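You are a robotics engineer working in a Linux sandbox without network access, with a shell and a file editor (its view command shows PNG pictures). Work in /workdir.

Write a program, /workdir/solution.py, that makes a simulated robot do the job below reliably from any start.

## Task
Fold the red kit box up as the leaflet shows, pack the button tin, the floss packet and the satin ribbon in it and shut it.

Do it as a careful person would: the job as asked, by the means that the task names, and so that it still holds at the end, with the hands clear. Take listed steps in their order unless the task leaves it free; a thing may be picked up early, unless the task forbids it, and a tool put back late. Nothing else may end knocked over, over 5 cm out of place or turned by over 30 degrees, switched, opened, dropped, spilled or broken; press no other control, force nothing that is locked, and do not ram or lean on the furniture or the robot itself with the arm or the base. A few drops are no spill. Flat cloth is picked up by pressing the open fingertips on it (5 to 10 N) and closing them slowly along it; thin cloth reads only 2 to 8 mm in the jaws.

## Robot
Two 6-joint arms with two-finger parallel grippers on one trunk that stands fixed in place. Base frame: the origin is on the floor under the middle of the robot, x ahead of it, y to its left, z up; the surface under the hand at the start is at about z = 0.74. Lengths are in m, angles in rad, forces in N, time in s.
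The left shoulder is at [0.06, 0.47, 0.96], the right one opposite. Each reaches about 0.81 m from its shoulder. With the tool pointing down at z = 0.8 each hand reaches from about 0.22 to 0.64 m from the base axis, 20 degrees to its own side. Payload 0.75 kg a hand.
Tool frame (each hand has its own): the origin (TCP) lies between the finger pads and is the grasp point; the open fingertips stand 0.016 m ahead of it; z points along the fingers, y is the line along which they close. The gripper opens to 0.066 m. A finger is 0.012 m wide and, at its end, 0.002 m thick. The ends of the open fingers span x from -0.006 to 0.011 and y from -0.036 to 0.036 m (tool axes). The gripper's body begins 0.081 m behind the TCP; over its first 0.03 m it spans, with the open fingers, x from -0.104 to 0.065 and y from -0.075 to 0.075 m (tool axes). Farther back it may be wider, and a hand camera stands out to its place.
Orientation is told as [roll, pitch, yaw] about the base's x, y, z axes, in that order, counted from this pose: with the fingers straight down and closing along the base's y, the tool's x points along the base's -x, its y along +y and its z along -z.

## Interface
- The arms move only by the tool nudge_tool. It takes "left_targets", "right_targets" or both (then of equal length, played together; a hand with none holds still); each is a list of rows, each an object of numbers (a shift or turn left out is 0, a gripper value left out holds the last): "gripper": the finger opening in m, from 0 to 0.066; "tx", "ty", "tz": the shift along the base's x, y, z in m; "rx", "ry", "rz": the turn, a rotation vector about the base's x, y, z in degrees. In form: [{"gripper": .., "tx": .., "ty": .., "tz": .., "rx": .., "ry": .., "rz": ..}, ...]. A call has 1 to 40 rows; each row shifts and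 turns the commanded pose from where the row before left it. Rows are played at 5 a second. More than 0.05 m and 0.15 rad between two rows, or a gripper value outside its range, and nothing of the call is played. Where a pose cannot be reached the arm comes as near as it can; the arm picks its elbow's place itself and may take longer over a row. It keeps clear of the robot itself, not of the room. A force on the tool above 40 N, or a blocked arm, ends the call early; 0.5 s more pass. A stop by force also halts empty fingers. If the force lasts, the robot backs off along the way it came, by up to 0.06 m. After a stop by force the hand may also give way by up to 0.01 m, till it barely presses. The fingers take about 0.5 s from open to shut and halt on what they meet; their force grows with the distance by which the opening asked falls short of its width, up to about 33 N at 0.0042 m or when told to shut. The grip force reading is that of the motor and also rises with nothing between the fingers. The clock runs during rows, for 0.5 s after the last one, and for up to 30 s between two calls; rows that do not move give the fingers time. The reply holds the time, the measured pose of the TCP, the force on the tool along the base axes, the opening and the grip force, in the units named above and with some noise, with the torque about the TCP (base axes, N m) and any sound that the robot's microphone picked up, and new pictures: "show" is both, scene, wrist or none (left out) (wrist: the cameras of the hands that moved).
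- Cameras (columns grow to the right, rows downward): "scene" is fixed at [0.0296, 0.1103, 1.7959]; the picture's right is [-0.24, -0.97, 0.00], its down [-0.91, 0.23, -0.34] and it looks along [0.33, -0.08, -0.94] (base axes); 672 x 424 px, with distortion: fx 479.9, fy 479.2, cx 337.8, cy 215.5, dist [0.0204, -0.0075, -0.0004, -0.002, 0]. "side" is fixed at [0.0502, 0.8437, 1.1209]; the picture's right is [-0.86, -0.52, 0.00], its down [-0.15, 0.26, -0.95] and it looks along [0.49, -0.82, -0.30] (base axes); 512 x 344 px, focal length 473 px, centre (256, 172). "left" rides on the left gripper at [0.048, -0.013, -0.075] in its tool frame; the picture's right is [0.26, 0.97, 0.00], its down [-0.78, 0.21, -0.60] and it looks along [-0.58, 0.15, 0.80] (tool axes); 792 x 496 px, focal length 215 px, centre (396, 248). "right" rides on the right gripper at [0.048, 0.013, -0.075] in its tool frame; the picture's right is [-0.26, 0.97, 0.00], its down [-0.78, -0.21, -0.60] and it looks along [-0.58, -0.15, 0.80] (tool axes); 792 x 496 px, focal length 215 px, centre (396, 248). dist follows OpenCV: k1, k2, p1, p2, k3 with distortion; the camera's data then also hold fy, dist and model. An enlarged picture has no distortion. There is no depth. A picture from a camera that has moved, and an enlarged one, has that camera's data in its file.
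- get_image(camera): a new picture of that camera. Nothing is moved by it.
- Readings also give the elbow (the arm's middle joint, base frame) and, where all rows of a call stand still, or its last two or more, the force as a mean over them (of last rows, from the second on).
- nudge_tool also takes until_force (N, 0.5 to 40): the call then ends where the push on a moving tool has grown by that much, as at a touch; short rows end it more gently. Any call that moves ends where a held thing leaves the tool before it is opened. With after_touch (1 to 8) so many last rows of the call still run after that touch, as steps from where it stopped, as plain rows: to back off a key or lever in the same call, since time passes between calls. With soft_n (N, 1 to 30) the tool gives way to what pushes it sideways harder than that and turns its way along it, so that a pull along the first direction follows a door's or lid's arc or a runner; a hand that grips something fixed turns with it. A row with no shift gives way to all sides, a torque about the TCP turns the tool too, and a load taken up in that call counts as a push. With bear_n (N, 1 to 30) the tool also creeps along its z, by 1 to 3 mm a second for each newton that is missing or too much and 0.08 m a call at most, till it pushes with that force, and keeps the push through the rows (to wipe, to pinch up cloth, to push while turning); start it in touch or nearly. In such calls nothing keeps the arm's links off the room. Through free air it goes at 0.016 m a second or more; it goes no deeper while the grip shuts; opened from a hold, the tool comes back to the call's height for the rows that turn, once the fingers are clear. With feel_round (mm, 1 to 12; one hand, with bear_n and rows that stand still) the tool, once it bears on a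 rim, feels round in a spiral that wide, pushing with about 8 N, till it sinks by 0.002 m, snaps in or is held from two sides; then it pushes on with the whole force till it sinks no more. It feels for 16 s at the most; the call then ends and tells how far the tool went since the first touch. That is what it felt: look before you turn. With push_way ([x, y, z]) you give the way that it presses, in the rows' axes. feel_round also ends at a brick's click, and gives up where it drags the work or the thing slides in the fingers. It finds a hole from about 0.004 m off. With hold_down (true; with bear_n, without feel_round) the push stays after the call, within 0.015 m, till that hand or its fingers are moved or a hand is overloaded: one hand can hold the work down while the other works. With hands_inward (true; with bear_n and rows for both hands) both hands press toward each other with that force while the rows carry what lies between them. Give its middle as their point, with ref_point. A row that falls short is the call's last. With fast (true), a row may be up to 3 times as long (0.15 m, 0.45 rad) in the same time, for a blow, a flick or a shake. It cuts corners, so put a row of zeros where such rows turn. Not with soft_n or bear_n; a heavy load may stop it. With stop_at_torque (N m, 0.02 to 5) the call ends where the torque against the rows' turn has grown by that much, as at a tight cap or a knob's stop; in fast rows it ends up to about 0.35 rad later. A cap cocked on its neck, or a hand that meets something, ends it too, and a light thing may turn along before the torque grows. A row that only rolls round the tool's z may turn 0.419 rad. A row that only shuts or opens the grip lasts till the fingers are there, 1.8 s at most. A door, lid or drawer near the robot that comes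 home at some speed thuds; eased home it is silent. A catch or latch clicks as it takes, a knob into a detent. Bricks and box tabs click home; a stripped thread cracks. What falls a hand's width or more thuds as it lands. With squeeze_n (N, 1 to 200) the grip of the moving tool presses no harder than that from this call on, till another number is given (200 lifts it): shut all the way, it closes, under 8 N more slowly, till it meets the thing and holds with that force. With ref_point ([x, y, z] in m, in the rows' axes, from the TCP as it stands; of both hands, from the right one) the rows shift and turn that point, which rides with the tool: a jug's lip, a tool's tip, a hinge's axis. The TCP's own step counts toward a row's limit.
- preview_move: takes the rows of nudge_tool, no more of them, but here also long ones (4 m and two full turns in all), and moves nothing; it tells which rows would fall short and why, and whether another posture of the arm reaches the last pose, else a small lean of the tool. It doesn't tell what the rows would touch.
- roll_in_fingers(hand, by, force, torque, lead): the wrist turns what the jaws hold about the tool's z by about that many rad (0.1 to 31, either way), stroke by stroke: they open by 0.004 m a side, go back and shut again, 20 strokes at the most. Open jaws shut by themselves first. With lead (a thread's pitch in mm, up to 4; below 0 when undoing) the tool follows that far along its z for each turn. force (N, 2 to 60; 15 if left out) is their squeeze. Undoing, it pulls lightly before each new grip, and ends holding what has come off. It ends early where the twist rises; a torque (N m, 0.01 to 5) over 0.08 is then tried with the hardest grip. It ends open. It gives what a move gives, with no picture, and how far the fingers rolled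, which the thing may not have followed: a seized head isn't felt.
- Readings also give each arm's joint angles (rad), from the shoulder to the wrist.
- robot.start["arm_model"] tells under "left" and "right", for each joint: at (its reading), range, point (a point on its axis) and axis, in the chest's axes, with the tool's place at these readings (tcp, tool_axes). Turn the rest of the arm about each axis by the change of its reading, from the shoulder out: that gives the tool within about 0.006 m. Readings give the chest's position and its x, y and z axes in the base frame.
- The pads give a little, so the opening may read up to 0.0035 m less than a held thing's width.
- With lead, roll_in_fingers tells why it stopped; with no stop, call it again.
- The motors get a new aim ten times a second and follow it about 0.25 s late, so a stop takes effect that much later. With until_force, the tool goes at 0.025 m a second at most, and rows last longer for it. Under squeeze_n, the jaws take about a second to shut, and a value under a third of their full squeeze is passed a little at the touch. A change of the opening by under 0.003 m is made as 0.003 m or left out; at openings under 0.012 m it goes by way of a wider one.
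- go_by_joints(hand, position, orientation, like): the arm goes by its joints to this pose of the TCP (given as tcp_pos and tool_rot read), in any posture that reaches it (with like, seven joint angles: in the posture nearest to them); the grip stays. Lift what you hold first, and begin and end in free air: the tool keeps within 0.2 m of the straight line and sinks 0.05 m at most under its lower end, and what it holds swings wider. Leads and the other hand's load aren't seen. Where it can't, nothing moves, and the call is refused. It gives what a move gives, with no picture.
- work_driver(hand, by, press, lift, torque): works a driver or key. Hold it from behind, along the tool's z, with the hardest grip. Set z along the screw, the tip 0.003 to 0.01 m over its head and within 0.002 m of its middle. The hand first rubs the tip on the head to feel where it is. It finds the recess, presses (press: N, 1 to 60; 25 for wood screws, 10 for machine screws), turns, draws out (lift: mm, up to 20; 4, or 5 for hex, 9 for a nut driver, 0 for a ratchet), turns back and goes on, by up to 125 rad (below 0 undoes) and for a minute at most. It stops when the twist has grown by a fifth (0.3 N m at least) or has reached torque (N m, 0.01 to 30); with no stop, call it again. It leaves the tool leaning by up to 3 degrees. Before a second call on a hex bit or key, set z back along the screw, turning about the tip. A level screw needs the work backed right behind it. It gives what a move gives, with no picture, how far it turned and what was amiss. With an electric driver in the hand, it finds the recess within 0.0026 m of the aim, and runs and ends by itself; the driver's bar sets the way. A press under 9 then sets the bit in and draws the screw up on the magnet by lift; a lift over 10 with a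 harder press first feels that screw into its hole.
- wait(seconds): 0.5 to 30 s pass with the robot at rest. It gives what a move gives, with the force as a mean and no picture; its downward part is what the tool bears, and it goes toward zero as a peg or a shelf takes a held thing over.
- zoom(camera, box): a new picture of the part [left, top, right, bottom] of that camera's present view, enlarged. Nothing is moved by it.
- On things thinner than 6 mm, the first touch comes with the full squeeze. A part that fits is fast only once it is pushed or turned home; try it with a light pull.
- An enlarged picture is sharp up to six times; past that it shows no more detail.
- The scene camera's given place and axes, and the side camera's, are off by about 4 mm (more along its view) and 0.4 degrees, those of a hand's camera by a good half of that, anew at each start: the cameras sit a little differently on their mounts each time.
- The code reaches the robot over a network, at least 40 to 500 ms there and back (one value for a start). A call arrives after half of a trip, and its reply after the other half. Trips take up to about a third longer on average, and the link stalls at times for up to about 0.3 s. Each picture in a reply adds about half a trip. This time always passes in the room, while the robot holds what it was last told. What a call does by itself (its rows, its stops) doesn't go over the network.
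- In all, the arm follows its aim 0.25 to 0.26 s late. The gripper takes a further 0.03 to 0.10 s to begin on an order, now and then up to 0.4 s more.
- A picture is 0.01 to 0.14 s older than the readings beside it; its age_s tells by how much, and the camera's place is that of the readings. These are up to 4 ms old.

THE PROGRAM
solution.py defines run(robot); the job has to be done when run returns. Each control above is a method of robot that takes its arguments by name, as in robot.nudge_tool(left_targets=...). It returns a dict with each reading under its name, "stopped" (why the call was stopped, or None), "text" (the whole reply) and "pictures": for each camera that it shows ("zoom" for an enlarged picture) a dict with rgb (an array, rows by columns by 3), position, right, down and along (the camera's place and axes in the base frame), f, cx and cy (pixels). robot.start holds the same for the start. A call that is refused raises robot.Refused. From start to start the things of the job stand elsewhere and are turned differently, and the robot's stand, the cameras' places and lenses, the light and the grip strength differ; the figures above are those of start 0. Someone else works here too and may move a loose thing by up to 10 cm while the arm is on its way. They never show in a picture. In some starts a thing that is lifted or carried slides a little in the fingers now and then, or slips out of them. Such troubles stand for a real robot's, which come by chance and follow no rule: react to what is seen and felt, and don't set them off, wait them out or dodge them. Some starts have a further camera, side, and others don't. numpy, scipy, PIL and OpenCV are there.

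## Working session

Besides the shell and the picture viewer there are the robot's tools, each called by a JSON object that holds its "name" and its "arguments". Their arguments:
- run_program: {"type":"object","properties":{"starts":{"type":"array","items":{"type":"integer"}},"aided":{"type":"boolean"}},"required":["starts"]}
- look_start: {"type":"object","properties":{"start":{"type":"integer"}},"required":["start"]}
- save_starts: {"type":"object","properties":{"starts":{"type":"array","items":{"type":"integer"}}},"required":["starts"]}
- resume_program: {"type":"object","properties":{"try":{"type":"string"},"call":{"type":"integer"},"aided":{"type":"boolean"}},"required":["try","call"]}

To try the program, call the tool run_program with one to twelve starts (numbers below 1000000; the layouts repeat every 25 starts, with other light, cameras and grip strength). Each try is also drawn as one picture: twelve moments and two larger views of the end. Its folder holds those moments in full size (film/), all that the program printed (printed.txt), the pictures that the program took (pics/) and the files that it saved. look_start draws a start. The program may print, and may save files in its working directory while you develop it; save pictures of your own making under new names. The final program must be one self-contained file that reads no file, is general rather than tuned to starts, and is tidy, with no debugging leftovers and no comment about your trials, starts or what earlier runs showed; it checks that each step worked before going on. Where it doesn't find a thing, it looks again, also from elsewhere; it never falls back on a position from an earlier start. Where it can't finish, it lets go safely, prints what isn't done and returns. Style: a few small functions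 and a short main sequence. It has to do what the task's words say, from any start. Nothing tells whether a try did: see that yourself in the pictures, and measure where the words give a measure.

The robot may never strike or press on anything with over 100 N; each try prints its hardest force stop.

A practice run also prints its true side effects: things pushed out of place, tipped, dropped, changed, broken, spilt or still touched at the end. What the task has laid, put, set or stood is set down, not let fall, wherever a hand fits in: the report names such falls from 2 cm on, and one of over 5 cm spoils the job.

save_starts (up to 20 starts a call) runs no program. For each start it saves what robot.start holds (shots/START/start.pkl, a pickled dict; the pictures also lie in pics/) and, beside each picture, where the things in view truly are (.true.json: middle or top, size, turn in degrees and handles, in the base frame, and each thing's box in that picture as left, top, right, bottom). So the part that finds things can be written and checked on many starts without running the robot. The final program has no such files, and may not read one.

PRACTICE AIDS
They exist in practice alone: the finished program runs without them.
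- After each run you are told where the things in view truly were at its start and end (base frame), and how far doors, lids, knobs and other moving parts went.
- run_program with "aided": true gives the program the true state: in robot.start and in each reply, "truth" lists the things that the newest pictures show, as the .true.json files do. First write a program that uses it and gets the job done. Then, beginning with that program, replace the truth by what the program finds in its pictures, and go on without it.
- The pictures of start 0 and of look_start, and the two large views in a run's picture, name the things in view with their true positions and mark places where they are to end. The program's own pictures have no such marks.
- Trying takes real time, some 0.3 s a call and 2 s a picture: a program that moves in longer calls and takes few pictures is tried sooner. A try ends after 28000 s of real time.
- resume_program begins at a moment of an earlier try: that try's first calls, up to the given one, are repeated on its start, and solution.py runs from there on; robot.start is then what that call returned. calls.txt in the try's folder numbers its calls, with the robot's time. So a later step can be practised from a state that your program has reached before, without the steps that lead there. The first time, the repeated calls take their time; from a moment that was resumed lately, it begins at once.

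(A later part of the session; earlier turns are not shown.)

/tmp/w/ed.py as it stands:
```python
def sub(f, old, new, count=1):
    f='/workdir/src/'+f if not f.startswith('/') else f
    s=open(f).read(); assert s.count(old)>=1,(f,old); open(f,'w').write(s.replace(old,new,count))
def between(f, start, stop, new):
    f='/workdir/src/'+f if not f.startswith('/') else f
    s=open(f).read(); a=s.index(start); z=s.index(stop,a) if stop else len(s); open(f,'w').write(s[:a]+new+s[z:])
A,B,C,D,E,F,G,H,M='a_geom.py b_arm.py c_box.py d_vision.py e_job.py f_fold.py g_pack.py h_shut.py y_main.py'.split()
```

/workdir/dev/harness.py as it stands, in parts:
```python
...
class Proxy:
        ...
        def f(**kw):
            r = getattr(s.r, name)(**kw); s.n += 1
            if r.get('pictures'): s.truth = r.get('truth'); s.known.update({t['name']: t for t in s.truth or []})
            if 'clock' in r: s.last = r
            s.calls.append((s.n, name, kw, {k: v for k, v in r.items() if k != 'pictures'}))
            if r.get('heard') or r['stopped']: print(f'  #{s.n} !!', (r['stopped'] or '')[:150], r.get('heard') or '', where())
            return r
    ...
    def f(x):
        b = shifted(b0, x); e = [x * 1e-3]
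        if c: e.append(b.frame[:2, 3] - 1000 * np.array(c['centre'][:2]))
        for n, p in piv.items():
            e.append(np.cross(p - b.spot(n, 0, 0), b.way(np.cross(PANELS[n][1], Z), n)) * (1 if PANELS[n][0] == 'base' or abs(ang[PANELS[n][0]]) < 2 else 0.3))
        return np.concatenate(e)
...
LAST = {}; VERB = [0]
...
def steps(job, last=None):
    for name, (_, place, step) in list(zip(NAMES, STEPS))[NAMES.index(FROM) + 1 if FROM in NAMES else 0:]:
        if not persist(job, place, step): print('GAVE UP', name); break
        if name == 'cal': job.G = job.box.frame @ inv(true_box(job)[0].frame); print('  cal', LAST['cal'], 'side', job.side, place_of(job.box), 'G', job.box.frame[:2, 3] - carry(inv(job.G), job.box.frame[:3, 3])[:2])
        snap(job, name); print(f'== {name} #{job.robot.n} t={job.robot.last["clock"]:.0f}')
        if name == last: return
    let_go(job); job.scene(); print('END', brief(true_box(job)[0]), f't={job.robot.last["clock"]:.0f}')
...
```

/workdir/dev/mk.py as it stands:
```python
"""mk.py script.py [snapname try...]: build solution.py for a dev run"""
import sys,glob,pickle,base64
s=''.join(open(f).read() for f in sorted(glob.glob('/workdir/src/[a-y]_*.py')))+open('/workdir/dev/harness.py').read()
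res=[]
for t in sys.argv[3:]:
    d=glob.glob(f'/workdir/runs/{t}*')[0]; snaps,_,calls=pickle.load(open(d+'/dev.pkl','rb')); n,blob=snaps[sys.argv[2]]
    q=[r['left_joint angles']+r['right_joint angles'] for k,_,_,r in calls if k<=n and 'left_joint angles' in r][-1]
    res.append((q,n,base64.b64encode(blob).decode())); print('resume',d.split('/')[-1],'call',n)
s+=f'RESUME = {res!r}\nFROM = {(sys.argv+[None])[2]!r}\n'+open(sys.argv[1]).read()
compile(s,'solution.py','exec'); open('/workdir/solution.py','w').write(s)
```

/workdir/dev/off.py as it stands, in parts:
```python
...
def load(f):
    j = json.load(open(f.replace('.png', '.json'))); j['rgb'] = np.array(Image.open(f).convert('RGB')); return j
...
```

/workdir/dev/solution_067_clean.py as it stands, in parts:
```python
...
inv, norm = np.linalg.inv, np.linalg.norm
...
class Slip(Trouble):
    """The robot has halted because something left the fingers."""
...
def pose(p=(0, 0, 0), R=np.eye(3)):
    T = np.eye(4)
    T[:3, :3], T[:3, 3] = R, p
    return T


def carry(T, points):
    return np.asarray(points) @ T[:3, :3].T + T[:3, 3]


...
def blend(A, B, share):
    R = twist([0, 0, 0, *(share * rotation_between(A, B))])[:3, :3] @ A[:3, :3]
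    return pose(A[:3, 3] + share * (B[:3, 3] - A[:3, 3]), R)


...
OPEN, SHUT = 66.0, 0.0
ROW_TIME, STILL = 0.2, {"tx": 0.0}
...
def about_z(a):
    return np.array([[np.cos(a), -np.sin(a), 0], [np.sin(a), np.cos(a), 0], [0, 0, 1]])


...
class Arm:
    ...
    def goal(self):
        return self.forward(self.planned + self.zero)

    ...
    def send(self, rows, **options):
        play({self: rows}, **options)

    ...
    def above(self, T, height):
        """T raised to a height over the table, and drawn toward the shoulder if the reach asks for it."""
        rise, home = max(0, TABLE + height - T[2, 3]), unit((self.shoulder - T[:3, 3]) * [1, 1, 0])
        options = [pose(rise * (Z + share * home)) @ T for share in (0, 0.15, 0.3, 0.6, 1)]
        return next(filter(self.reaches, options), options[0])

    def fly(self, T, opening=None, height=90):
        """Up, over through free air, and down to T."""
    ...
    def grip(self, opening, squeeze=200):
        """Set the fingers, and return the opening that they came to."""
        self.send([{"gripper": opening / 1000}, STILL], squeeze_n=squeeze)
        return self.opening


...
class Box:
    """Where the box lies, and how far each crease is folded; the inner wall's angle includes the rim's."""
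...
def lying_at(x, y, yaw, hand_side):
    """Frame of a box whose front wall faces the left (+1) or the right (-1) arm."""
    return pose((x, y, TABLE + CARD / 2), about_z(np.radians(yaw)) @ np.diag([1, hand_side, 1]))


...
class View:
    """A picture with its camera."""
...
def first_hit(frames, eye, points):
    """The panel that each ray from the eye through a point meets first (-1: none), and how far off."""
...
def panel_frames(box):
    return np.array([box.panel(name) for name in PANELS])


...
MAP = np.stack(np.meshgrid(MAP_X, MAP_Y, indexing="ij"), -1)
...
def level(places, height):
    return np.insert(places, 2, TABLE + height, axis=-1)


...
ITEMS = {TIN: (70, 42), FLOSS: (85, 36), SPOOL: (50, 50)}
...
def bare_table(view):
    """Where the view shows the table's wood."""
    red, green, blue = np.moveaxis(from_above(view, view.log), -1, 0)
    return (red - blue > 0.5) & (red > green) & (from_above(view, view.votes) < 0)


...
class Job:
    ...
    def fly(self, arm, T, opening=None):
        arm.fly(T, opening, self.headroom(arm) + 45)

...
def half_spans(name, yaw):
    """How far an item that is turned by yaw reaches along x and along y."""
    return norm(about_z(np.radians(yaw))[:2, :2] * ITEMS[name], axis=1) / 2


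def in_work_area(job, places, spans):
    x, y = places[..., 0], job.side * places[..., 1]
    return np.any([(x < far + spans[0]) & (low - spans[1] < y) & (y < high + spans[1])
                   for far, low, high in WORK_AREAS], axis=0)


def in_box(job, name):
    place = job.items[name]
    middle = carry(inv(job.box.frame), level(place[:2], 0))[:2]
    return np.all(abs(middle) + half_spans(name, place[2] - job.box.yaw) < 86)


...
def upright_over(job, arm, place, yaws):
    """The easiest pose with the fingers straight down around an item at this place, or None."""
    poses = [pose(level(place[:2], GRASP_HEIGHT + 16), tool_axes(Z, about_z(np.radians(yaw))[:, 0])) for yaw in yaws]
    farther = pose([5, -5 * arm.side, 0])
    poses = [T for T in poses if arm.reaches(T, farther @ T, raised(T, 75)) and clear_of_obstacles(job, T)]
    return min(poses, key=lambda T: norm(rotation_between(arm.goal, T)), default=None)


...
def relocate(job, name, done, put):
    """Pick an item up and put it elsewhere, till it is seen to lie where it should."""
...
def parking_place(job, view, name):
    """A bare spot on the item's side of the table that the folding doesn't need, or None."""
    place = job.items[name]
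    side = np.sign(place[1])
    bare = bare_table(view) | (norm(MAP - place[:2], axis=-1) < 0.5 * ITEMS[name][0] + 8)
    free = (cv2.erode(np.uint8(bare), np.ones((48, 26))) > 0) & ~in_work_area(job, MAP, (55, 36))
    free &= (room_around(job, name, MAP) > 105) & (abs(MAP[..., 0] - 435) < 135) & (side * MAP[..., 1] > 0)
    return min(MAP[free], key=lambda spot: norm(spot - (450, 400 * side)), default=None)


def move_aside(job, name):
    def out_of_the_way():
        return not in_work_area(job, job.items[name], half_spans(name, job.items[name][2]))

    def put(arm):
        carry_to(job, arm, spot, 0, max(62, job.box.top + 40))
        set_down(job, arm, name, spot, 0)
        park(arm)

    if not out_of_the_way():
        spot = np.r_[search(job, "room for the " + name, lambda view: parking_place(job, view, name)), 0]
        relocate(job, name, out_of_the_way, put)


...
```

```bash
cd /workdir; python3 - <<'E'
exec(open('/tmp/w/ed.py').read())
sub(G,'''def in_box(job, name):''','''def over_card(box, places):
    """Which of these places on the table the box covers."""
    return (first_hit(panel_frames(box), 1e5 * Z, level(places, 0).reshape(-1, 3))[0] >= 0).reshape(places.shape[:-1])


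def in_the_way(job, name):
    """Whether an item lies where the folding needs room, or on the card, which would drag it along."""
    place = job.items[name]
    footprint = np.mgrid[-0.5:0.5:5j, -0.5:0.5:5j].T * ITEMS[name] @ about_z(np.radians(place[2]))[:2, :2].T
    return in_work_area(job, place, half_spans(name, place[2])) or over_card(job.box, footprint + place[:2]).any()


def in_box(job, name):''')
sub(G,'''    bare = bare_table(view) | (norm(MAP - place[:2], axis=-1) < 0.5 * ITEMS[name][0] + 8)
''','''    bare = bare_table(view) | (norm(MAP - place[:2], axis=-1) < 0.5 * ITEMS[name][0] + 8)
    bare &= ~over_card(job.box, MAP)
''')
sub(G,'''    def out_of_the_way():
        return not in_work_area(job, job.items[name], half_spans(name, job.items[name][2]))

''','')
sub(G,"    if not out_of_the_way():\n","    if in_the_way(job, name):\n")
sub(G,"relocate(job, name, out_of_the_way, put)","relocate(job, name, lambda: not in_the_way(job, name), put)")
E
cat src/[a-y]_*.py > /tmp/w/new.py; cd /tmp/w; cat > t_way.py <<'E'
import new as S, numpy as np, time, json
from PIL import Image
class J(S.Job):
    def __init__(s): s.items={}
def view(f):
    p=json.load(open(f[:-4]+'.json')); p['rgb']=np.array(Image.open(f).convert('RGB')); return S.View(p)
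for s,b,items in [(24,(364,127,29),[(338,310,2),(292,423,-30),(396,-279,0)]),(96,(414,131,4),[(502,416,-117),(432,320,22),(606,-411,0)]),(23,(351,123,32),[(552,337,50),(442,335,-166),(268,-306,0)]),(68,(444,177,-15),[(318,378,-138),(580,488,-18),(601,-208,0)])]:
    j=J(); j.box=S.Box(S.lying_at(*b,1)); j.items={n:np.array(p,float) for n,p in zip(S.ITEMS,items)}
    v=view(f'/workdir/runs/068_start{s}/pics/004_scene.png')
    for n in S.ITEMS:
        t=time.time(); w=S.in_the_way(j,n); print(s,n,w,S.parking_place(j,v,n) if w else '',round(time.time()-t,2))
E
python3 t_way.py; awk 'length>120' new.py
cat > /workdir/dev/drop.py <<'E'
def script(job):
    global carry_to
    real = carry_to; seen = set(); rng = np.random.default_rng(int(1e4 * abs(job.robot.start['left_tcp_pos'][0])))
    def dropping(job, arm, place, rim, height):
        name = min(job.items, key=lambda n: norm(job.items[n][:2] - arm.goal[:2, 3]))
        if rim == 0 or name in seen: return real(job, arm, place, rim, height)
        seen.add(name); T = upright_over(job, arm, place, (place[2], place[2] + 180)); start = arm.goal
        before = rng.uniform(20, 150); share = 1 - before / norm(T[:2, 3] - start[:2, 3])
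        if arm.goal[0, 3] > 530: arm.fly(pose((510 - arm.goal[0, 3]) * X) @ arm.above(arm.goal, height), height=height)
        arm.fly(arm.above(blend(start, T, share), height), height=height)
        arm.grip(OPEN); arm.send(3 * [STILL]); job.view(arm); t = job.robot.known[name]
        print('  DROP', name, round(before), carry(inv(job.box.frame), 1000 * np.array(t['centre'])).round(), 'yaw', t['yaw'], 'tilt', t['tilt'])
        arm.grip(SHUT, 8)
        raise Slip('forced')
    carry_to = dropping
    steps(job)
    for n in ITEMS: t = job.robot.known[n]; print('  LAST', n, carry(inv(job.box.frame), 1000 * np.array(t['centre'])).round(), t['tilt'])
E
cd /workdir; python3 dev/mk.py dev/drop.py
```

```text
24 button tin True [450. 400.] 0.37
24 floss packet False  0.0
24 satin ribbon True [ 450.  -432.5] 0.4
96 button tin False  0.0
96 floss packet True [397.5 400. ] 0.38
96 satin ribbon False  0.0
23 button tin False  0.0
23 floss packet False  0.0
23 satin ribbon True [ 450.  -432.5] 0.42
68 button tin False  0.0
68 floss packet False  0.0
68 satin ribbon True [ 457.5 -432.5] 0.45
```

{"name": "run_program", "arguments": {"starts": [21,24,1,3,5,7,9,11], "aided": true}}

```text
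start 21: the program ran to its end; ended at 3954 s after 1374 calls; force stops 1, the hardest at 40 N; side effects: kit ribbon was dropped, not set down; satin ribbon was let fall 15 cm into its place; picture: runs/069_start21/film.png
truly, at the start (base frame, m): red kit box middle [0.414, 0.131, 0.741], turned -176.0 degrees; button tin middle [0.502, 0.416, 0.749], turned -117.0 degrees; red kit box inside top [0.414, 0.13, 0.742], turned -176.0 degrees; floss packet middle [0.432, 0.32, 0.751], turned 22.0 degrees; satin ribbon middle [0.606, -0.411, 0.749], turned 109.0 degrees; red kit box right lid wing middle [0.333, -0.097, 0.741], turned to 0.0 degrees (shut 90.0, open 0.0); red kit box right back ear middle [0.316, 0.013, 0.741], turned to 0.0 degrees (shut 90.0, open 0.0); red kit box lid middle [0.431, -0.086, 0.741], turned to 0.0 degrees (shut 90.0, open 0.0); red kit box back wall middle [0.423, 0.021, 0.741], turned to -0.0 degrees (shut 90.0, open 0.0); red kit box inner wall middle [0.401, 0.298, 0.741], turned to -0.0 degrees (shut 90.0, open 0.0); red kit box wall top middle [0.404, 0.27, 0.741], turned to -0.0 degrees (shut 90.0, open 0.0); red kit box front wall middle [0.406, 0.242, 0.741], turned to -0.0 degrees (shut 90.0, open 0.0); red kit box lid flap middle [0.439, -0.188, 0.741], turned to 0.0 degrees (shut 90.0, open 0.0); red kit box right side middle [0.307, 0.123, 0.741], turned to -0.0 degrees (shut 90.0, open 0.0); red kit box left lid wing middle [0.529, -0.082, 0.741], turned to 0.0 degrees (shut 90.0, open 0.0); red kit box right front ear middle [0.299, 0.234, 0.741], turned to -0.0 degrees (shut 90.0, open 0.0)
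truly, at the end (base frame, m): red kit box middle [0.39, -0.002, 0.741], turned -180.0 degrees; button tin middle [0.417, 0.029, 0.751], turned 90.0 degrees; red kit box inside top [0.39, -0.003, 0.742], turned -180.0 degrees; floss packet middle [0.359, 0.018, 0.751], turned -90.0 degrees; satin ribbon middle [0.41, -0.088, 0.771], turned -162.0 degrees; red kit box lid flap middle [0.39, -0.278, 0.859], turned to 61.8 degrees (shut 90.0, open 0.0); red kit box right lid wing middle [0.314, -0.199, 0.821], turned to 93.7 degrees (shut 90.0, open 0.0); red kit box lid middle [0.39, -0.205, 0.801], turned to -1.3 degrees (shut 90.0, open 0.0); red kit box left lid wing middle [0.468, -0.199, 0.821], turned to 89.5 degrees (shut 90.0, open 0.0); corner post middle [0.37, -0.85, 0.793], turned -90.0 degrees; red kit box back wall middle [0.39, -0.109, 0.753], turned to 27.5 degrees (shut 90.0, open 0.0); red kit box right back ear middle [0.336, -0.08, 0.767], turned to 97.4 degrees (shut 90.0, open 0.0)
truly, parts that move: red kit box right lid wing turns from 90 (shut) to 0 (open) degrees: 0 at the start, 0 to 157.5 on the way, 93.7 at the end; red kit box right back ear turns from 90 (shut) to 0 (open) degrees: 0 at the start, -25.9 to 164.4 on the way, 97.4 at the end; red kit box lid turns from 90 (shut) to 0 (open) degrees: 0 at the start, -1.3 to 7.9 on the way, -1.3 at the end; red kit box back wall turns from 90 (shut) to 0 (open) degrees: -0 at the start, -1.2 to 85.2 on the way, 27.5 at the end; red kit box inner wall turns from 90 (shut) to 0 (open) degrees: -0 at the start, -0.1 to 92.4 on the way, 82.8 at the end; red kit box wall top turns from 90 (shut) to 0 (open) degrees: -0 at the start, -0 to 115.2 on the way, 96.3 at the end; red kit box front wall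 turns from 90 (shut) to 0 (open) degrees: -0 at the start, -0 to 90.5 on the way, 89.5 at the end; red kit box lid flap turns from 90 (shut) to 0 (open) degrees: 0 at the start, 0 to 106.5 on the way, 61.8 at the end

start 24: the program ran to its end; ended at 3309 s after 970 calls; force stops 0; side effects: kit ribbon was dropped, not set down; satin ribbon was let fall 15 cm into its place; picture: runs/069_start24/film.png
truly, at the start (base frame, m): red kit box middle [0.364, 0.127, 0.741], turned -151.0 degrees; button tin middle [0.338, 0.31, 0.751], turned 2.0 degrees; red kit box inside top [0.365, 0.126, 0.742], turned -151.0 degrees; floss packet middle [0.292, 0.423, 0.749], turned -30.0 degrees; satin ribbon middle [0.396, -0.279, 0.749], turned -40.0 degrees; red kit box right back ear middle [0.325, -0.021, 0.741], turned to 0.0 degrees (shut 90.0, open 0.0); red kit box right side middle [0.271, 0.074, 0.741], turned to -0.0 degrees (shut 90.0, open 0.0); red kit box back wall middle [0.419, 0.03, 0.741], turned to 0.0 degrees (shut 90.0, open 0.0); red kit box right lid wing middle [0.388, -0.114, 0.741], turned to 0.0 degrees (shut 90.0, open 0.0); red kit box inner wall middle [0.282, 0.272, 0.741], turned to -0.0 degrees (shut 90.0, open 0.0); red kit box wall top middle [0.296, 0.248, 0.741], turned to -0.0 degrees (shut 90.0, open 0.0); red kit box left front ear middle [0.403, 0.276, 0.741], turned to -0.0 degrees (shut 90.0, open 0.0); red kit box front wall middle [0.31, 0.223, 0.741], turned to -0.0 degrees (shut 90.0, open 0.0); red kit box right front ear middle [0.217, 0.172, 0.741], turned to -0.0 degrees (shut 90.0, open 0.0); red kit box lid middle [0.471, -0.063, 0.741], turned to 0.0 degrees (shut 90.0, open 0.0); red kit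 box left back ear middle [0.511, 0.083, 0.741], turned to 0.0 degrees (shut 90.0, open 0.0)
truly, at the end (base frame, m): red kit box middle [0.409, -0.11, 0.741], turned -167.0 degrees; button tin middle [0.431, -0.075, 0.751], turned 103.0 degrees; red kit box inside top [0.409, -0.111, 0.742], turned -167.0 degrees; floss packet middle [0.374, -0.098, 0.751], turned -77.0 degrees; satin ribbon middle [0.433, -0.148, 0.751], turned 167.0 degrees; red kit box right lid wing middle [0.383, -0.343, 0.763], turned to 94.0 degrees (shut 90.0, open 0.0); red kit box lid flap middle [0.477, -0.416, 0.757], turned to 48.4 degrees (shut 90.0, open 0.0); red kit box lid middle [0.456, -0.322, 0.742], turned to -3.3 degrees (shut 90.0, open 0.0); red kit box right back ear middle [0.374, -0.198, 0.767], turned to 97.5 degrees (shut 90.0, open 0.0); red kit box left lid wing middle [0.532, -0.309, 0.763], turned to 91.5 degrees (shut 90.0, open 0.0); red kit box back wall middle [0.433, -0.218, 0.742], turned to 2.5 degrees (shut 90.0, open 0.0); red kit box right side middle [0.329, -0.128, 0.767], turned to 89.5 degrees (shut 90.0, open 0.0); red kit box left back ear middle [0.478, -0.175, 0.767], turned to 97.9 degrees (shut 90.0, open 0.0); corner post middle [0.32, -0.85, 0.793], turned -90.0 degrees
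truly, parts that move: red kit box right back ear turns from 90 (shut) to 0 (open) degrees: 0 at the start, -27.7 to 165 on the way, 97.5 at the end; red kit box right side turns from 90 (shut) to 0 (open) degrees: -0 at the start, -0 to 149.3 on the way, 89.5 at the end; red kit box back wall turns from 90 (shut) to 0 (open) degrees: 0 at the start, -1.6 to 86 on the way, 2.5 at the end; red kit box right lid wing turns from 90 (shut) to 0 (open) degrees: 0 at the start, 0 to 158.2 on the way, 94 at the end; red kit box inner wall turns from 90 (shut) to 0 (open) degrees: -0 at the start, -0.1 to 103.4 on the way, 85.8 at the end; red kit box wall top turns from 90 (shut) to 0 (open) degrees: -0 at the start, -0 to 107.1 on the way, 93.4 at the end; red kit box left front ear turns from 90 (shut) to 0 (open) degrees: -0 at the start, -8.9 to 132.6 on the way, 89.6 at the end; red kit box front wall turns from 90 (shut) to 0 (open) degrees: -0 at the start, -0 to 90.5 on the way, 89.5 at the end

start 1: the program ran to its end; ended at 1581 s after 518 calls; force stops 0; side effects: kit ribbon was dropped, not set down; satin ribbon was let fall 16 cm into its place; picture: runs/069_start1/film.png
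truly, at the start (base frame, m): red kit box middle [0.461, 0.03, 0.741], turned -174.0 degrees; button tin middle [0.603, 0.357, 0.749], turned 53.0 degrees; red kit box inside top [0.461, 0.029, 0.742], turned -174.0 degrees; floss packet middle [0.401, 0.294, 0.749], turned -65.0 degrees; satin ribbon middle [0.402, -0.429, 0.749], turned -56.0 degrees; red kit box right back ear middle [0.367, -0.09, 0.741], turned to 0.0 degrees (shut 90.0, open 0.0); red kit box right lid wing middle [0.387, -0.2, 0.741], turned to 0.0 degrees (shut 90.0, open 0.0); red kit box right side middle [0.355, 0.019, 0.741], turned to -0.0 degrees (shut 90.0, open 0.0); red kit box back wall middle [0.473, -0.08, 0.741], turned to -0.0 degrees (shut 90.0, open 0.0); red kit box lid middle [0.484, -0.186, 0.741], turned to 0.0 degrees (shut 90.0, open 0.0); red kit box right front ear middle [0.343, 0.13, 0.741], turned to -0.0 degrees (shut 90.0, open 0.0); red kit box lid flap middle [0.495, -0.289, 0.741], turned to 0.0 degrees (shut 90.0, open 0.0); red kit box inner wall middle [0.444, 0.196, 0.741], turned to -0.0 degrees (shut 90.0, open 0.0); red kit box wall top middle [0.447, 0.169, 0.741], turned to -0.0 degrees (shut 90.0, open 0.0); red kit box front wall middle [0.45, 0.14, 0.741], turned to -0.0 degrees (shut 90.0, open 0.0); red kit box left lid wing middle [0.582, -0.18, 0.741], turned to 0.0 degrees (shut 90.0, open 0.0)
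truly, at the end (base frame, m): red kit box middle [0.402, -0.002, 0.741], turned -180.0 degrees; button tin middle [0.428, 0.029, 0.751], turned 90.0 degrees; red kit box inside top [0.402, -0.003, 0.742], turned -180.0 degrees; floss packet middle [0.37, 0.021, 0.751], turned 90.0 degrees; satin ribbon middle [0.422, -0.151, 0.751], turned -117.0 degrees; red kit box lid flap middle [0.403, -0.31, 0.761], turned to 63.1 degrees (shut 90.0, open 0.0); red kit box right lid wing middle [0.327, -0.223, 0.762], turned to 94.3 degrees (shut 90.0, open 0.0); red kit box lid middle [0.403, -0.219, 0.741], turned to -0.1 degrees (shut 90.0, open 0.0); red kit box left lid wing middle [0.48, -0.223, 0.762], turned to 90.5 degrees (shut 90.0, open 0.0); red kit box wall top middle [0.402, 0.081, 0.793], turned to 90.3 degrees (shut 90.0, open 0.0); red kit box right front ear middle [0.35, 0.081, 0.767], turned to 89.6 degrees (shut 90.0, open 0.0)
truly, parts that move: red kit box right back ear turns from 90 (shut) to 0 (open) degrees: 0 at the start, -25.6 to 163.5 on the way, 96.9 at the end; red kit box right lid wing turns from 90 (shut) to 0 (open) degrees: 0 at the start, 0 to 158.4 on the way, 94.3 at the end; red kit box right side turns from 90 (shut) to 0 (open) degrees: -0 at the start, -0 to 148.2 on the way, 89.3 at the end; red kit box back wall turns from 90 (shut) to 0 (open) degrees: -0 at the start, -0.4 to 86.6 on the way, 0.1 at the end; red kit box lid turns from 90 (shut) to 0 (open) degrees: 0 at the start, -2.2 to 8 on the way, -0.1 at the end; red kit box right front ear turns from 90 (shut) to 0 (open) degrees: -0 at the start, -25.6 to 133.3 on the way, 89.6 at the end; red kit box lid flap turns from 90 (shut) to 0 (open) degrees: 0 at the start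, 0 to 108.4 on the way, 63.1 at the end; red kit box inner wall turns from 90 (shut) to 0 (open) degrees: -0 at the start, -0.1 to 124.5 on the way, 88.9 at the end

start 3: the program ran to its end; ended at 1623 s after 580 calls; force stops 0; side effects: none; picture: runs/069_start3/film.png
truly, at the start (base frame, m): red kit box middle [0.502, 0.2, 0.741], turned 161.0 degrees; button tin middle [0.6, 0.381, 0.751], turned 104.0 degrees; red kit box inside top [0.501, 0.199, 0.742], turned 161.0 degrees; floss packet middle [0.718, 0.427, 0.749], turned -29.0 degrees; satin ribbon middle [0.455, -0.302, 0.749], turned -123.0 degrees; red kit box right front ear middle [0.437, 0.34, 0.741], turned to -0.0 degrees (shut 90.0, open 0.0); red kit box right side middle [0.4, 0.235, 0.741], turned to -0.0 degrees (shut 90.0, open 0.0); red kit box right lid wing middle [0.337, 0.022, 0.741], turned to 0.0 degrees (shut 90.0, open 0.0); red kit box front wall middle [0.537, 0.305, 0.741], turned to -0.0 degrees (shut 90.0, open 0.0); red kit box right back ear middle [0.365, 0.13, 0.741], turned to 0.0 degrees (shut 90.0, open 0.0); red kit box wall top middle [0.547, 0.332, 0.741], turned to -0.0 degrees (shut 90.0, open 0.0); red kit box inner wall middle [0.556, 0.358, 0.741], turned to -0.0 degrees (shut 90.0, open 0.0); red kit box lid flap middle [0.398, -0.103, 0.741], turned to 0.0 degrees (shut 90.0, open 0.0); red kit box lid middle [0.431, -0.006, 0.741], turned to 0.0 degrees (shut 90.0, open 0.0); red kit box back wall middle [0.466, 0.095, 0.741], turned to -0.0 degrees (shut 90.0, open 0.0); red kit box left lid wing middle [0.523, -0.041, 0.741], turned to 0.0 degrees (shut 90.0, open 0.0)
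truly, at the end (base frame, m): red kit box middle [0.404, -0.009, 0.741], turned -179.0 degrees; button tin middle [0.43, 0.024, 0.751], turned -88.0 degrees; red kit box inside top [0.404, -0.01, 0.742], turned -179.0 degrees; floss packet middle [0.372, 0.014, 0.751], turned -88.0 degrees; satin ribbon middle [0.423, -0.054, 0.751], turned 88.0 degrees; corner post middle [0.42, -0.8, 0.793], turned -90.0 degrees; red kit box right back ear middle [0.351, -0.089, 0.767], turned to 96.3 degrees (shut 90.0, open 0.0)
truly, parts that move: red kit box right front ear turns from 90 (shut) to 0 (open) degrees: -0 at the start, -27.7 to 133.8 on the way, 89.6 at the end; red kit box right side turns from 90 (shut) to 0 (open) degrees: -0 at the start, -0 to 149.5 on the way, 89.5 at the end; red kit box right lid wing turns from 90 (shut) to 0 (open) degrees: 0 at the start, 0 to 158.3 on the way, 94 at the end; red kit box front wall turns from 90 (shut) to 0 (open) degrees: -0 at the start, -0 to 90.5 on the way, 89.5 at the end; red kit box right back ear turns from 90 (shut) to 0 (open) degrees: 0 at the start, -27.7 to 165.1 on the way, 96.3 at the end; red kit box wall top turns from 90 (shut) to 0 (open) degrees: -0 at the start, -0 to 113.8 on the way, 93.4 at the end; red kit box inner wall turns from 90 (shut) to 0 (open) degrees: -0 at the start, -0.1 to 105.8 on the way, 85.8 at the end; red kit box lid flap turns from 90 (shut) to 0 (open) degrees: 0 at the start, 0 to 122.3 on the way, 87.6 at the end

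start 5: the program ran to its end; ended at 1448 s after 513 calls; force stops 0; side effects: kit tin was dropped, not set down; button tin was let fall 17 cm into its place; picture: runs/069_start5/film.png
truly, at the start (base frame, m): red kit box middle [0.452, 0.09, 0.741], turned 4.0 degrees; button tin middle [0.322, 0.495, 0.749], turned 65.0 degrees; red kit box inside top [0.452, 0.091, 0.742], turned 4.0 degrees; floss packet middle [0.47, 0.531, 0.749], turned 169.0 degrees; satin ribbon middle [0.466, -0.221, 0.749], turned 75.0 degrees; red kit box left side middle [0.346, 0.082, 0.741], turned to -0.0 degrees (shut 90.0, open 0.0); red kit box left front ear middle [0.354, -0.029, 0.741], turned to -0.0 degrees (shut 90.0, open 0.0); red kit box left back ear middle [0.338, 0.192, 0.741], turned to 0.0 degrees (shut 90.0, open 0.0); red kit box front wall middle [0.461, -0.02, 0.741], turned to -0.0 degrees (shut 90.0, open 0.0); red kit box wall top middle [0.463, -0.048, 0.741], turned to -0.0 degrees (shut 90.0, open 0.0); red kit box inner wall middle [0.465, -0.076, 0.741], turned to -0.0 degrees (shut 90.0, open 0.0); red kit box back wall middle [0.444, 0.201, 0.741], turned to -0.0 degrees (shut 90.0, open 0.0); red kit box lid flap middle [0.428, 0.41, 0.741], turned to 0.0 degrees (shut 90.0, open 0.0); red kit box lid middle [0.436, 0.307, 0.741], turned to 0.0 degrees (shut 90.0, open 0.0); red kit box left lid wing middle [0.338, 0.304, 0.741], turned to 0.0 degrees (shut 90.0, open 0.0); red kit box right side middle [0.559, 0.098, 0.741], turned to -0.0 degrees (shut 90.0, open 0.0)
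truly, at the end (base frame, m): red kit box middle [0.38, 0.007, 0.741], turned -3.0 degrees; button tin middle [0.373, 0.056, 0.763], turned 99.0 degrees; red kit box inside top [0.38, 0.008, 0.742], turned -3.0 degrees; floss packet middle [0.47, 0.531, 0.749], turned 169.0 degrees; satin ribbon middle [0.449, -0.4, 0.749], turned 75.0 degrees; red kit box lid flap middle [0.395, 0.287, 0.853], turned to 61.0 degrees (shut 90.0, open 0.0); red kit box left lid wing middle [0.315, 0.21, 0.818], turned to 92.6 degrees (shut 90.0, open 0.0); red kit box lid middle [0.391, 0.211, 0.798], turned to -2.0 degrees (shut 90.0, open 0.0); corner post middle [0.32, -0.75, 0.793], turned -90.0 degrees; red kit box right lid wing middle [0.468, 0.202, 0.818], turned to 90.1 degrees (shut 90.0, open 0.0); corner post middle [0.32, -0.81, 0.793], turned -90.0 degrees; door panel middle [0.436, -0.775, 0.793], turned -90.0 degrees; red kit box back wall middle [0.386, 0.115, 0.753], turned to 26.5 degrees (shut 90.0, open 0.0); red kit box left back ear middle [0.331, 0.088, 0.767], turned to 98.0 degrees (shut 90.0, open 0.0); corner post middle [0.32, -0.87, 0.793], turned -90.0 degrees; window panel middle [0.544, -0.775, 0.793], turned -90.0 degrees
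truly, parts that move: red kit box left side turns from 90 (shut) to 0 (open) degrees: -0 at the start, -0 to 147.7 on the way, 89.3 at the end; red kit box left front ear turns from 90 (shut) to 0 (open) degrees: -0 at the start, -24.2 to 132.7 on the way, 89.6 at the end; red kit box left back ear turns from 90 (shut) to 0 (open) degrees: 0 at the start, -24.2 to 164.3 on the way, 98 at the end; red kit box front wall turns from 90 (shut) to 0 (open) degrees: -0 at the start, -0 to 90.5 on the way, 89.5 at the end; red kit box wall top turns from 90 (shut) to 0 (open) degrees: -0 at the start, -0.1 to 92.3 on the way, 90.9 at the end; red kit box inner wall turns from 90 (shut) to 0 (open) degrees: -0 at the start, -0.1 to 128.1 on the way, 88.3 at the end; red kit box back wall turns from 90 (shut) to 0 (open) degrees: -0 at the start, -1 to 87.1 on the way, 26.5 at the end; red kit box lid flap turns from 90 (shut) to 0 (open) degrees: 0 at the start, 0 to 105.2 on the way, 61 at the end

start 7: the program ran to its end; ended at 1935 s after 626 calls; force stops 0; side effects: kit ribbon was dropped, not set down; satin ribbon was let fall 18 cm into its place; picture: runs/069_start7/film.png
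truly, at the start (base frame, m): red kit box middle [0.459, 0.079, 0.741], turned -176.0 degrees; button tin middle [0.623, 0.314, 0.749], turned -178.0 degrees; red kit box inside top [0.459, 0.078, 0.742], turned -176.0 degrees; floss packet middle [0.489, 0.352, 0.749], turned -9.0 degrees; satin ribbon middle [0.565, -0.452, 0.749], turned 145.0 degrees; red kit box right back ear middle [0.361, -0.038, 0.741], turned to 0.0 degrees (shut 90.0, open 0.0); red kit box right lid wing middle [0.378, -0.149, 0.741], turned to 0.0 degrees (shut 90.0, open 0.0); red kit box right front ear middle [0.344, 0.182, 0.741], turned to -0.0 degrees (shut 90.0, open 0.0); red kit box back wall middle [0.467, -0.031, 0.741], turned to -0.0 degrees (shut 90.0, open 0.0); red kit box lid middle [0.475, -0.138, 0.741], turned to 0.0 degrees (shut 90.0, open 0.0); red kit box wall top middle [0.448, 0.218, 0.741], turned to -0.0 degrees (shut 90.0, open 0.0); red kit box front wall middle [0.45, 0.19, 0.741], turned to -0.0 degrees (shut 90.0, open 0.0); red kit box inner wall middle [0.446, 0.246, 0.741], turned to -0.0 degrees (shut 90.0, open 0.0); red kit box right side middle [0.352, 0.071, 0.741], turned to -0.0 degrees (shut 90.0, open 0.0); red kit box lid flap middle [0.483, -0.24, 0.741], turned to 0.0 degrees (shut 90.0, open 0.0); red kit box left lid wing middle [0.573, -0.134, 0.741], turned to 0.0 degrees (shut 90.0, open 0.0)
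truly, at the end (base frame, m): red kit box middle [0.404, 0.002, 0.741], turned -178.0 degrees; button tin middle [0.43, 0.034, 0.751], turned -87.0 degrees; red kit box inside top [0.404, 0.001, 0.742], turned -178.0 degrees; floss packet middle [0.372, 0.022, 0.751], turned -88.0 degrees; satin ribbon middle [0.391, -0.042, 0.76], turned 46.0 degrees; red kit box lid flap middle [0.415, -0.261, 0.876], turned to 63.0 degrees (shut 90.0, open 0.0); red kit box right lid wing middle [0.336, -0.19, 0.831], turned to 96.0 degrees (shut 90.0, open 0.0); red kit box lid middle [0.412, -0.195, 0.812], turned to -0.9 degrees (shut 90.0, open 0.0); red kit box left lid wing middle [0.488, -0.184, 0.831], turned to 93.9 degrees (shut 90.0, open 0.0); red kit box back wall middle [0.408, -0.104, 0.755], turned to 32.7 degrees (shut 90.0, open 0.0)
truly, parts that move: red kit box right back ear turns from 90 (shut) to 0 (open) degrees: 0 at the start, -25.5 to 164.4 on the way, 97.4 at the end; red kit box right lid wing turns from 90 (shut) to 0 (open) degrees: 0 at the start, 0 to 161.2 on the way, 96 at the end; red kit box right front ear turns from 90 (shut) to 0 (open) degrees: -0 at the start, -25.6 to 134.1 on the way, 89.6 at the end; red kit box back wall turns from 90 (shut) to 0 (open) degrees: -0 at the start, -1.7 to 87.4 on the way, 32.7 at the end; red kit box lid turns from 90 (shut) to 0 (open) degrees: 0 at the start, -1 to 8.7 on the way, -0.9 at the end; red kit box wall top turns from 90 (shut) to 0 (open) degrees: -0 at the start, -0 to 122 on the way, 95.2 at the end; red kit box front wall turns from 90 (shut) to 0 (open) degrees: -0 at the start, -0 to 90.6 on the way, 89.5 at the end; red kit box inner wall turns from 90 (shut) to 0 (open) degrees: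 -0 at the start, -0.1 to 100.3 on the way, 84 at the end

start 9: the program ran to its end; ended at 1327 s after 461 calls; force stops 0; side effects: kit tin was dropped, not set down; kit floss was dropped, not set down; button tin was let fall 17 cm into its place; floss packet was let fall 17 cm into its place; picture: runs/069_start9/film.png
truly, at the start (base frame, m): red kit box middle [0.436, -0.056, 0.741], turned 11.0 degrees; button tin middle [0.652, 0.386, 0.749], turned 138.0 degrees; red kit box inside top [0.435, -0.055, 0.742], turned 11.0 degrees; floss packet middle [0.439, 0.378, 0.749], turned 170.0 degrees; satin ribbon middle [0.473, -0.321, 0.749], turned -15.0 degrees; red kit box left side middle [0.33, -0.075, 0.741], turned to 0.0 degrees (shut 90.0, open 0.0); red kit box left front ear middle [0.351, -0.185, 0.741], turned to -0.0 degrees (shut 90.0, open 0.0); red kit box lid middle [0.396, 0.158, 0.741], turned to 0.0 degrees (shut 90.0, open 0.0); red kit box lid flap middle [0.377, 0.259, 0.741], turned to 0.0 degrees (shut 90.0, open 0.0); red kit box front wall middle [0.456, -0.165, 0.741], turned to -0.0 degrees (shut 90.0, open 0.0); red kit box left lid wing middle [0.298, 0.144, 0.741], turned to 0.0 degrees (shut 90.0, open 0.0); red kit box wall top middle [0.461, -0.193, 0.741], turned to -0.0 degrees (shut 90.0, open 0.0); red kit box left back ear middle [0.31, 0.033, 0.741], turned to 0.0 degrees (shut 90.0, open 0.0); red kit box right lid wing middle [0.491, 0.18, 0.741], turned to 0.0 degrees (shut 90.0, open 0.0); red kit box inner wall middle [0.466, -0.22, 0.741], turned to -0.0 degrees (shut 90.0, open 0.0); red kit box back wall middle [0.415, 0.053, 0.741], turned to -0.0 degrees (shut 90.0, open 0.0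)
truly, at the end (base frame, m): red kit box middle [0.405, -0.011, 0.741], turned -2.0 degrees; button tin middle [0.434, -0.003, 0.751], turned 17.0 degrees; red kit box inside top [0.406, -0.01, 0.742], turned -2.0 degrees; floss packet middle [0.408, 0.177, 0.751], turned -132.0 degrees; satin ribbon middle [0.473, -0.321, 0.749], turned -15.0 degrees; red kit box lid flap middle [0.415, 0.297, 0.76], turned to 62.6 degrees (shut 90.0, open 0.0); red kit box left lid wing middle [0.336, 0.212, 0.762], turned to 92.9 degrees (shut 90.0, open 0.0); red kit box lid middle [0.412, 0.206, 0.741], turned to -0.0 degrees (shut 90.0, open 0.0); red kit box right lid wing middle [0.49, 0.207, 0.762], turned to 89.5 degrees (shut 90.0, open 0.0); red kit box wall top middle [0.403, -0.094, 0.793], turned to 95.3 degrees (shut 90.0, open 0.0); red kit box left front ear middle [0.351, -0.092, 0.767], turned to 89.6 degrees (shut 90.0, open 0.0)
truly, parts that move: red kit box left side turns from 90 (shut) to 0 (open) degrees: 0 at the start, 0 to 149.1 on the way, 89.7 at the end; red kit box left front ear turns from 90 (shut) to 0 (open) degrees: -0 at the start, -27.7 to 133.9 on the way, 89.6 at the end; red kit box lid turns from 90 (shut) to 0 (open) degrees: 0 at the start, -1.5 to 8 on the way, -0 at the end; red kit box lid flap turns from 90 (shut) to 0 (open) degrees: 0 at the start, 0 to 108 on the way, 62.6 at the end; red kit box front wall turns from 90 (shut) to 0 (open) degrees: -0 at the start, -0 to 90.5 on the way, 89.5 at the end; red kit box left lid wing turns from 90 (shut) to 0 (open) degrees: 0 at the start, 0 to 156.3 on the way, 92.9 at the end; red kit box wall top turns from 90 (shut) to 0 (open) degrees: -0 at the start, -0 to 107.5 on the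 way, 95.3 at the end; red kit box left back ear turns from 90 (shut) to 0 (open) degrees: 0 at the start, -27.7 to 162.7 on the way, 96.2 at the end

start 11: the program ran to its end; ended at 1791 s after 547 calls; force stops 0; side effects: button tin was let fall 4 cm into its place; picture: runs/069_start11/film.png
truly, at the start (base frame, m): red kit box middle [0.436, 0.205, 0.741], turned 169.0 degrees; button tin middle [0.302, 0.509, 0.749], turned -132.0 degrees; red kit box inside top [0.435, 0.204, 0.742], turned 169.0 degrees; floss packet middle [0.311, 0.43, 0.749], turned 3.0 degrees; satin ribbon middle [0.435, -0.315, 0.749], turned -163.0 degrees; red kit box right lid wing middle [0.296, 0.007, 0.741], turned to 0.0 degrees (shut 90.0, open 0.0); red kit box right back ear middle [0.309, 0.118, 0.741], turned to 0.0 degrees (shut 90.0, open 0.0); red kit box lid middle [0.393, -0.008, 0.741], turned to 0.0 degrees (shut 90.0, open 0.0); red kit box back wall middle [0.414, 0.096, 0.741], turned to -0.0 degrees (shut 90.0, open 0.0); red kit box lid flap middle [0.372, -0.109, 0.741], turned to 0.0 degrees (shut 90.0, open 0.0); red kit box right side middle [0.331, 0.226, 0.741], turned to -0.0 degrees (shut 90.0, open 0.0); red kit box left lid wing middle [0.488, -0.032, 0.741], turned to 0.0 degrees (shut 90.0, open 0.0); red kit box right front ear middle [0.353, 0.335, 0.741], turned to -0.0 degrees (shut 90.0, open 0.0); red kit box inner wall middle [0.469, 0.369, 0.741], turned to -0.0 degrees (shut 90.0, open 0.0); red kit box left back ear middle [0.519, 0.076, 0.741], turned to 0.0 degrees (shut 90.0, open 0.0); red kit box wall top middle [0.463, 0.341, 0.741], turned to -0.0 degrees (shut 90.0, open 0.0)
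truly, at the end (base frame, m): red kit box middle [0.394, -0.004, 0.741], turned 179.0 degrees; button tin middle [0.394, 0.138, 0.775], turned -40.0 degrees; red kit box inside top [0.393, -0.005, 0.742], turned 179.0 degrees; floss packet middle [0.311, 0.43, 0.749], turned 3.0 degrees; satin ribbon middle [0.455, -0.428, 0.749], turned -163.0 degrees; red kit box lid flap middle [0.388, -0.267, 0.878], turned to 62.2 degrees (shut 90.0, open 0.0); red kit box right lid wing middle [0.313, -0.191, 0.832], turned to 93.7 degrees (shut 90.0, open 0.0); red kit box lid middle [0.389, -0.2, 0.813], turned to -0.7 degrees (shut 90.0, open 0.0); corner post middle [0.32, -0.75, 0.793], turned -90.0 degrees; red kit box left lid wing middle [0.467, -0.194, 0.832], turned to 89.7 degrees (shut 90.0, open 0.0); corner post middle [0.32, -0.81, 0.793], turned -90.0 degrees; door panel middle [0.436, -0.775, 0.793], turned -90.0 degrees; red kit box back wall middle [0.391, -0.11, 0.755], turned to 33.2 degrees (shut 90.0, open 0.0); corner post middle [0.32, -0.87, 0.793], turned -90.0 degrees; red kit box right back ear middle [0.338, -0.081, 0.767], turned to 97.4 degrees (shut 90.0, open 0.0); window panel middle [0.544, -0.775, 0.793], turned -90.0 degrees
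truly, parts that move: red kit box right lid wing turns from 90 (shut) to 0 (open) degrees: 0 at the start, 0 to 157.5 on the way, 93.7 at the end; red kit box right back ear turns from 90 (shut) to 0 (open) degrees: 0 at the start, -27.7 to 164.3 on the way, 97.4 at the end; red kit box lid turns from 90 (shut) to 0 (open) degrees: 0 at the start, -1 to 7.9 on the way, -0.7 at the end; red kit box back wall turns from 90 (shut) to 0 (open) degrees: -0 at the start, -0.6 to 85.8 on the way, 33.2 at the end; red kit box lid flap turns from 90 (shut) to 0 (open) degrees: 0 at the start, 0 to 106.9 on the way, 62.2 at the end; red kit box right side turns from 90 (shut) to 0 (open) degrees: -0 at the start, -0 to 149.1 on the way, 90 at the end; red kit box left lid wing turns from 90 (shut) to 0 (open) degrees: 0 at the start, 0 to 151.1 on the way, 89.7 at the end; red kit box right front ear turns from 90 (shut) to 0 (open) degrees: -0 at the start, -27.7 to 134.1 on the way, 89.6 at the end
```

```bash
cd /workdir; diff -rq src /tmp/w/src_067; for d in runs/069_start*; do echo "#### $d"; sed -n '/^== back/,$p' $d/printed.txt | grep -E "DROP|Trouble|^==|GAVE|LAST|!!" | grep -v forced | sed 's/(the readings.*//' | cut -c1-130 | uniq -c | head -22; done; python3 dev/b.py 069 | cut -c1-170
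```

```text
Files src/g_pack.py and /tmp/w/src_067/g_pack.py differ
#### runs/069_start1
      1 == back #337 t=1110
      1   #345 !! stopped in row 5 (left hand): the held thing left the tool; the commanded pose is now the measured one  fly<dropping<put
      1 Trouble: stopped in row 5 (left hand): the held thing left the tool; the commanded pose is now the measured one
      1 == tin #372 t=1194
      1   DROP floss packet 105 [  0. 125.   8.] yaw 57.0 tilt 0
      1 == floss #413 t=1296
      1   #422 !!  thud grip<dropping<put
      1   DROP satin ribbon 109 [  17. -149.   27.] yaw -122.0 tilt 14
      4 Trouble: the box isn't where it should be
      1 GAVE UP ribbon
      1   LAST button tin [31. 23. 10.] 0
      1   LAST floss packet [-27.  16.  10.] 0
      1   LAST satin ribbon [  23. -157.   10.] 0
#### runs/069_start11
      1 == back #376 t=1255
      1   DROP button tin 83 [ 31. 122.  39.] yaw -40.0 tilt 90
      4 Trouble: can't find the button tin
      1 GAVE UP tin
      1   LAST button tin [ -3. 146.  34.] 90
      1   LAST floss packet [-93. 436.   8.] 0
      1   LAST satin ribbon [  71. -419.    8.] 0
#### runs/069_start21
      1 == back #376 t=1130
      1   DROP button tin 74 [100. 152.   8.] yaw 22.0 tilt 180
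      1 == tin #417 t=1224
      1   DROP floss packet 126 [-19. 146.   8.] yaw -60.0 tilt 0
      1 == floss #458 t=1314
      1   DROP satin ribbon 61 [ 18. -84.  30.] yaw -162.0 tilt 65
      4 Trouble: the satin ribbon can't be moved
      1 GAVE UP ribbon
      1   LAST button tin [24. 34. 10.] 180
      1   LAST floss packet [-34.  23.  10.] 0
      1   LAST satin ribbon [ 17. -83.  30.] 65
#### runs/069_start24
      1 == back #363 t=1038
      1   DROP button tin 57 [ 62. 393.   8.] yaw -1.0 tilt 0
      1 == tin #404 t=1126
      1   DROP floss packet 124 [-48. 142.   8.] yaw -70.0 tilt 0
      1 == floss #448 t=1226
      1   #457 !!  thud grip<dropping<put
      1   DROP satin ribbon 58 [  9. -90.  17.] yaw -115.0 tilt 19
      1 == ribbon #489 t=1313
      5 Trouble: the lid doesn't stay shut
      1 GAVE UP shut
      1   LAST button tin [27. 24. 10.] 180
      1   LAST floss packet [-34.  14.  10.] 0
      1   LAST satin ribbon [ 13. -47.  10.] 0
#### runs/069_start3
      1 == back #356 t=1013
      1   DROP button tin 117 [ 25. 148.   8.] yaw -60.0 tilt 0
      1 == tin #397 t=1099
      1   DROP floss packet 121 [ 23. 130.  33.] yaw -68.0 tilt 39
      1 == floss #459 t=1228
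      1   DROP satin ribbon 149 [  25. -180.   11.] yaw 178.0 tilt 1
      1 == ribbon #500 t=1312
      1 == shut #573 t=1603
      1   LAST button tin [24. 35. 10.] 0
      1   LAST floss packet [-34.  26.  10.] 0
      1   LAST satin ribbon [ 16. -42.  10.] 0
#### runs/069_start5
      1 == back #342 t=967
      1   #351 !!  thud grip<dropping<put
      1   DROP button tin 39 [-27. -57.  22.] yaw 99.0 tilt 90
      4 Trouble: can't find the button tin
      1 GAVE UP tin
      1   LAST button tin [-11. -49.  22.] 90
      1   LAST floss packet [  60. -528.    8.] 0
      1   LAST satin ribbon [ 89. 403.   8.] 0
#### runs/069_start7
      1 == back #335 t=1116
      1   DROP button tin 139 [112. 148.   8.] yaw -120.0 tilt 0
      1 == tin #383 t=1245
      1   DROP floss packet 105 [  4. 123.  35.] yaw -58.0 tilt 45
      1 Trouble: the box isn't where it should be
      1 == floss #454 t=1424
      1   DROP satin ribbon 22 [-12. -42.  19.] yaw 46.0 tilt 156
      4 Trouble: can't find the satin ribbon
      1 GAVE UP ribbon
      1   LAST button tin [30. 34. 10.] 0
      1   LAST floss packet [-28.  24.  10.] 0
      1   LAST satin ribbon [-11. -41.  19.] 156
#### runs/069_start9
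      1 == back #327 t=991
      1   #339 !!  thud grip<dropping<put
      1   DROP button tin 30 [33. -6. 10.] yaw 17.0 tilt 0
      1 == tin #356 t=1070
      1   DROP floss packet 150 [   5. -172.   11.] yaw -131.0 tilt 0
      4 Trouble: the box isn't where it should be
      1 GAVE UP floss
      1   LAST button tin [37. -4. 10.] 0
      1   LAST floss packet [   8. -184.   10.] 0
      1   LAST satin ribbon [ 82. 313.   8.] 0
##### 069_start1
cal#27: (9, (2.5)) side 1 (457,36,6.4)  | near#79: . . . . -2/0 2/0 3/1 26/25 90/88 | far#104: -2/0 8/9 84/84 | ears#124: -1/-1 74/76 -12/-11 73/73 | hem#154: 2/0 -0/0 13
##### 069_start11
cal#27: (10, (1.3)) side 1 (436,202,-11.6)  | near#90: #31:tin-none-search . . . . . -1/0 -0/0 -1/0 -1/0 7/7 89/88 | far#115: 9/9 84/83 | ears#135: -1/-1 75/76 -13/-13 75
##### 069_start21
cal#27: (10, (1.3)) side 1 (418,128,4.0)  | near#74: . . . . -1/0 1/2 35/35 88/88 | far#99: 6/8 85/84 | ears#119: -2/-1 75/75 -12/-11 75/75 | hem#164: 3/0 1/0 1/0 1/0 2/1
##### 069_start24
cal#27: (10, (1.4)) side 1 (364,127,29.8)  | near#95: . . . . . . . . 9/9 89/88 | far#120: 1/0 6/8 84/84 | ears#140: -2/-1 74/74 -14/-13 75/74 | hem#185: 3/0 1/0 1/0 1/0 
##### 069_start3
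cal#27: (9, (1.9)) side 1 (506,197,-19.0)  | near#88: . . . . . . . . 9/8 89/88 | far#113: -1/0 6/8 84/84 | ears#133: -1/-1 74/75 -13/-13 77/76 | hem#178: 5/0 1/0 1/0 1/0
##### 069_start5
cal#27: (10, (1.0)) side -1 (453,91,4.4)  | near#69: . . . . 10/9 88/87 | far#94: 1/0 8/9 83/83 | ears#114: -2/-1 73/73 -12/-10 74/74 | hem#159: 2/0 1/0 1/0 1/0 1/1 17/16
##### 069_start7
cal#27: (10, (2.0)) side 1 (457,76,3.2)  | near#77: #31:ribbon-none-search #33:ribbon-none-search #36:ribbon-none-search #39:ribbon-none-search . -1/0 -1/0 7/9(e3) 89/88 
##### 069_start9
cal#27: (10, (1.9)) side -1 (430,-54,11.2)  | near#69: . . . . -1/0 7/8 89/88 | far#94: 8/9 85/84 | ears#114: -1/-1 76/76 -13/-12 74/73 | hem#144: 4/0 2/1 26/23 77/74 | f
```

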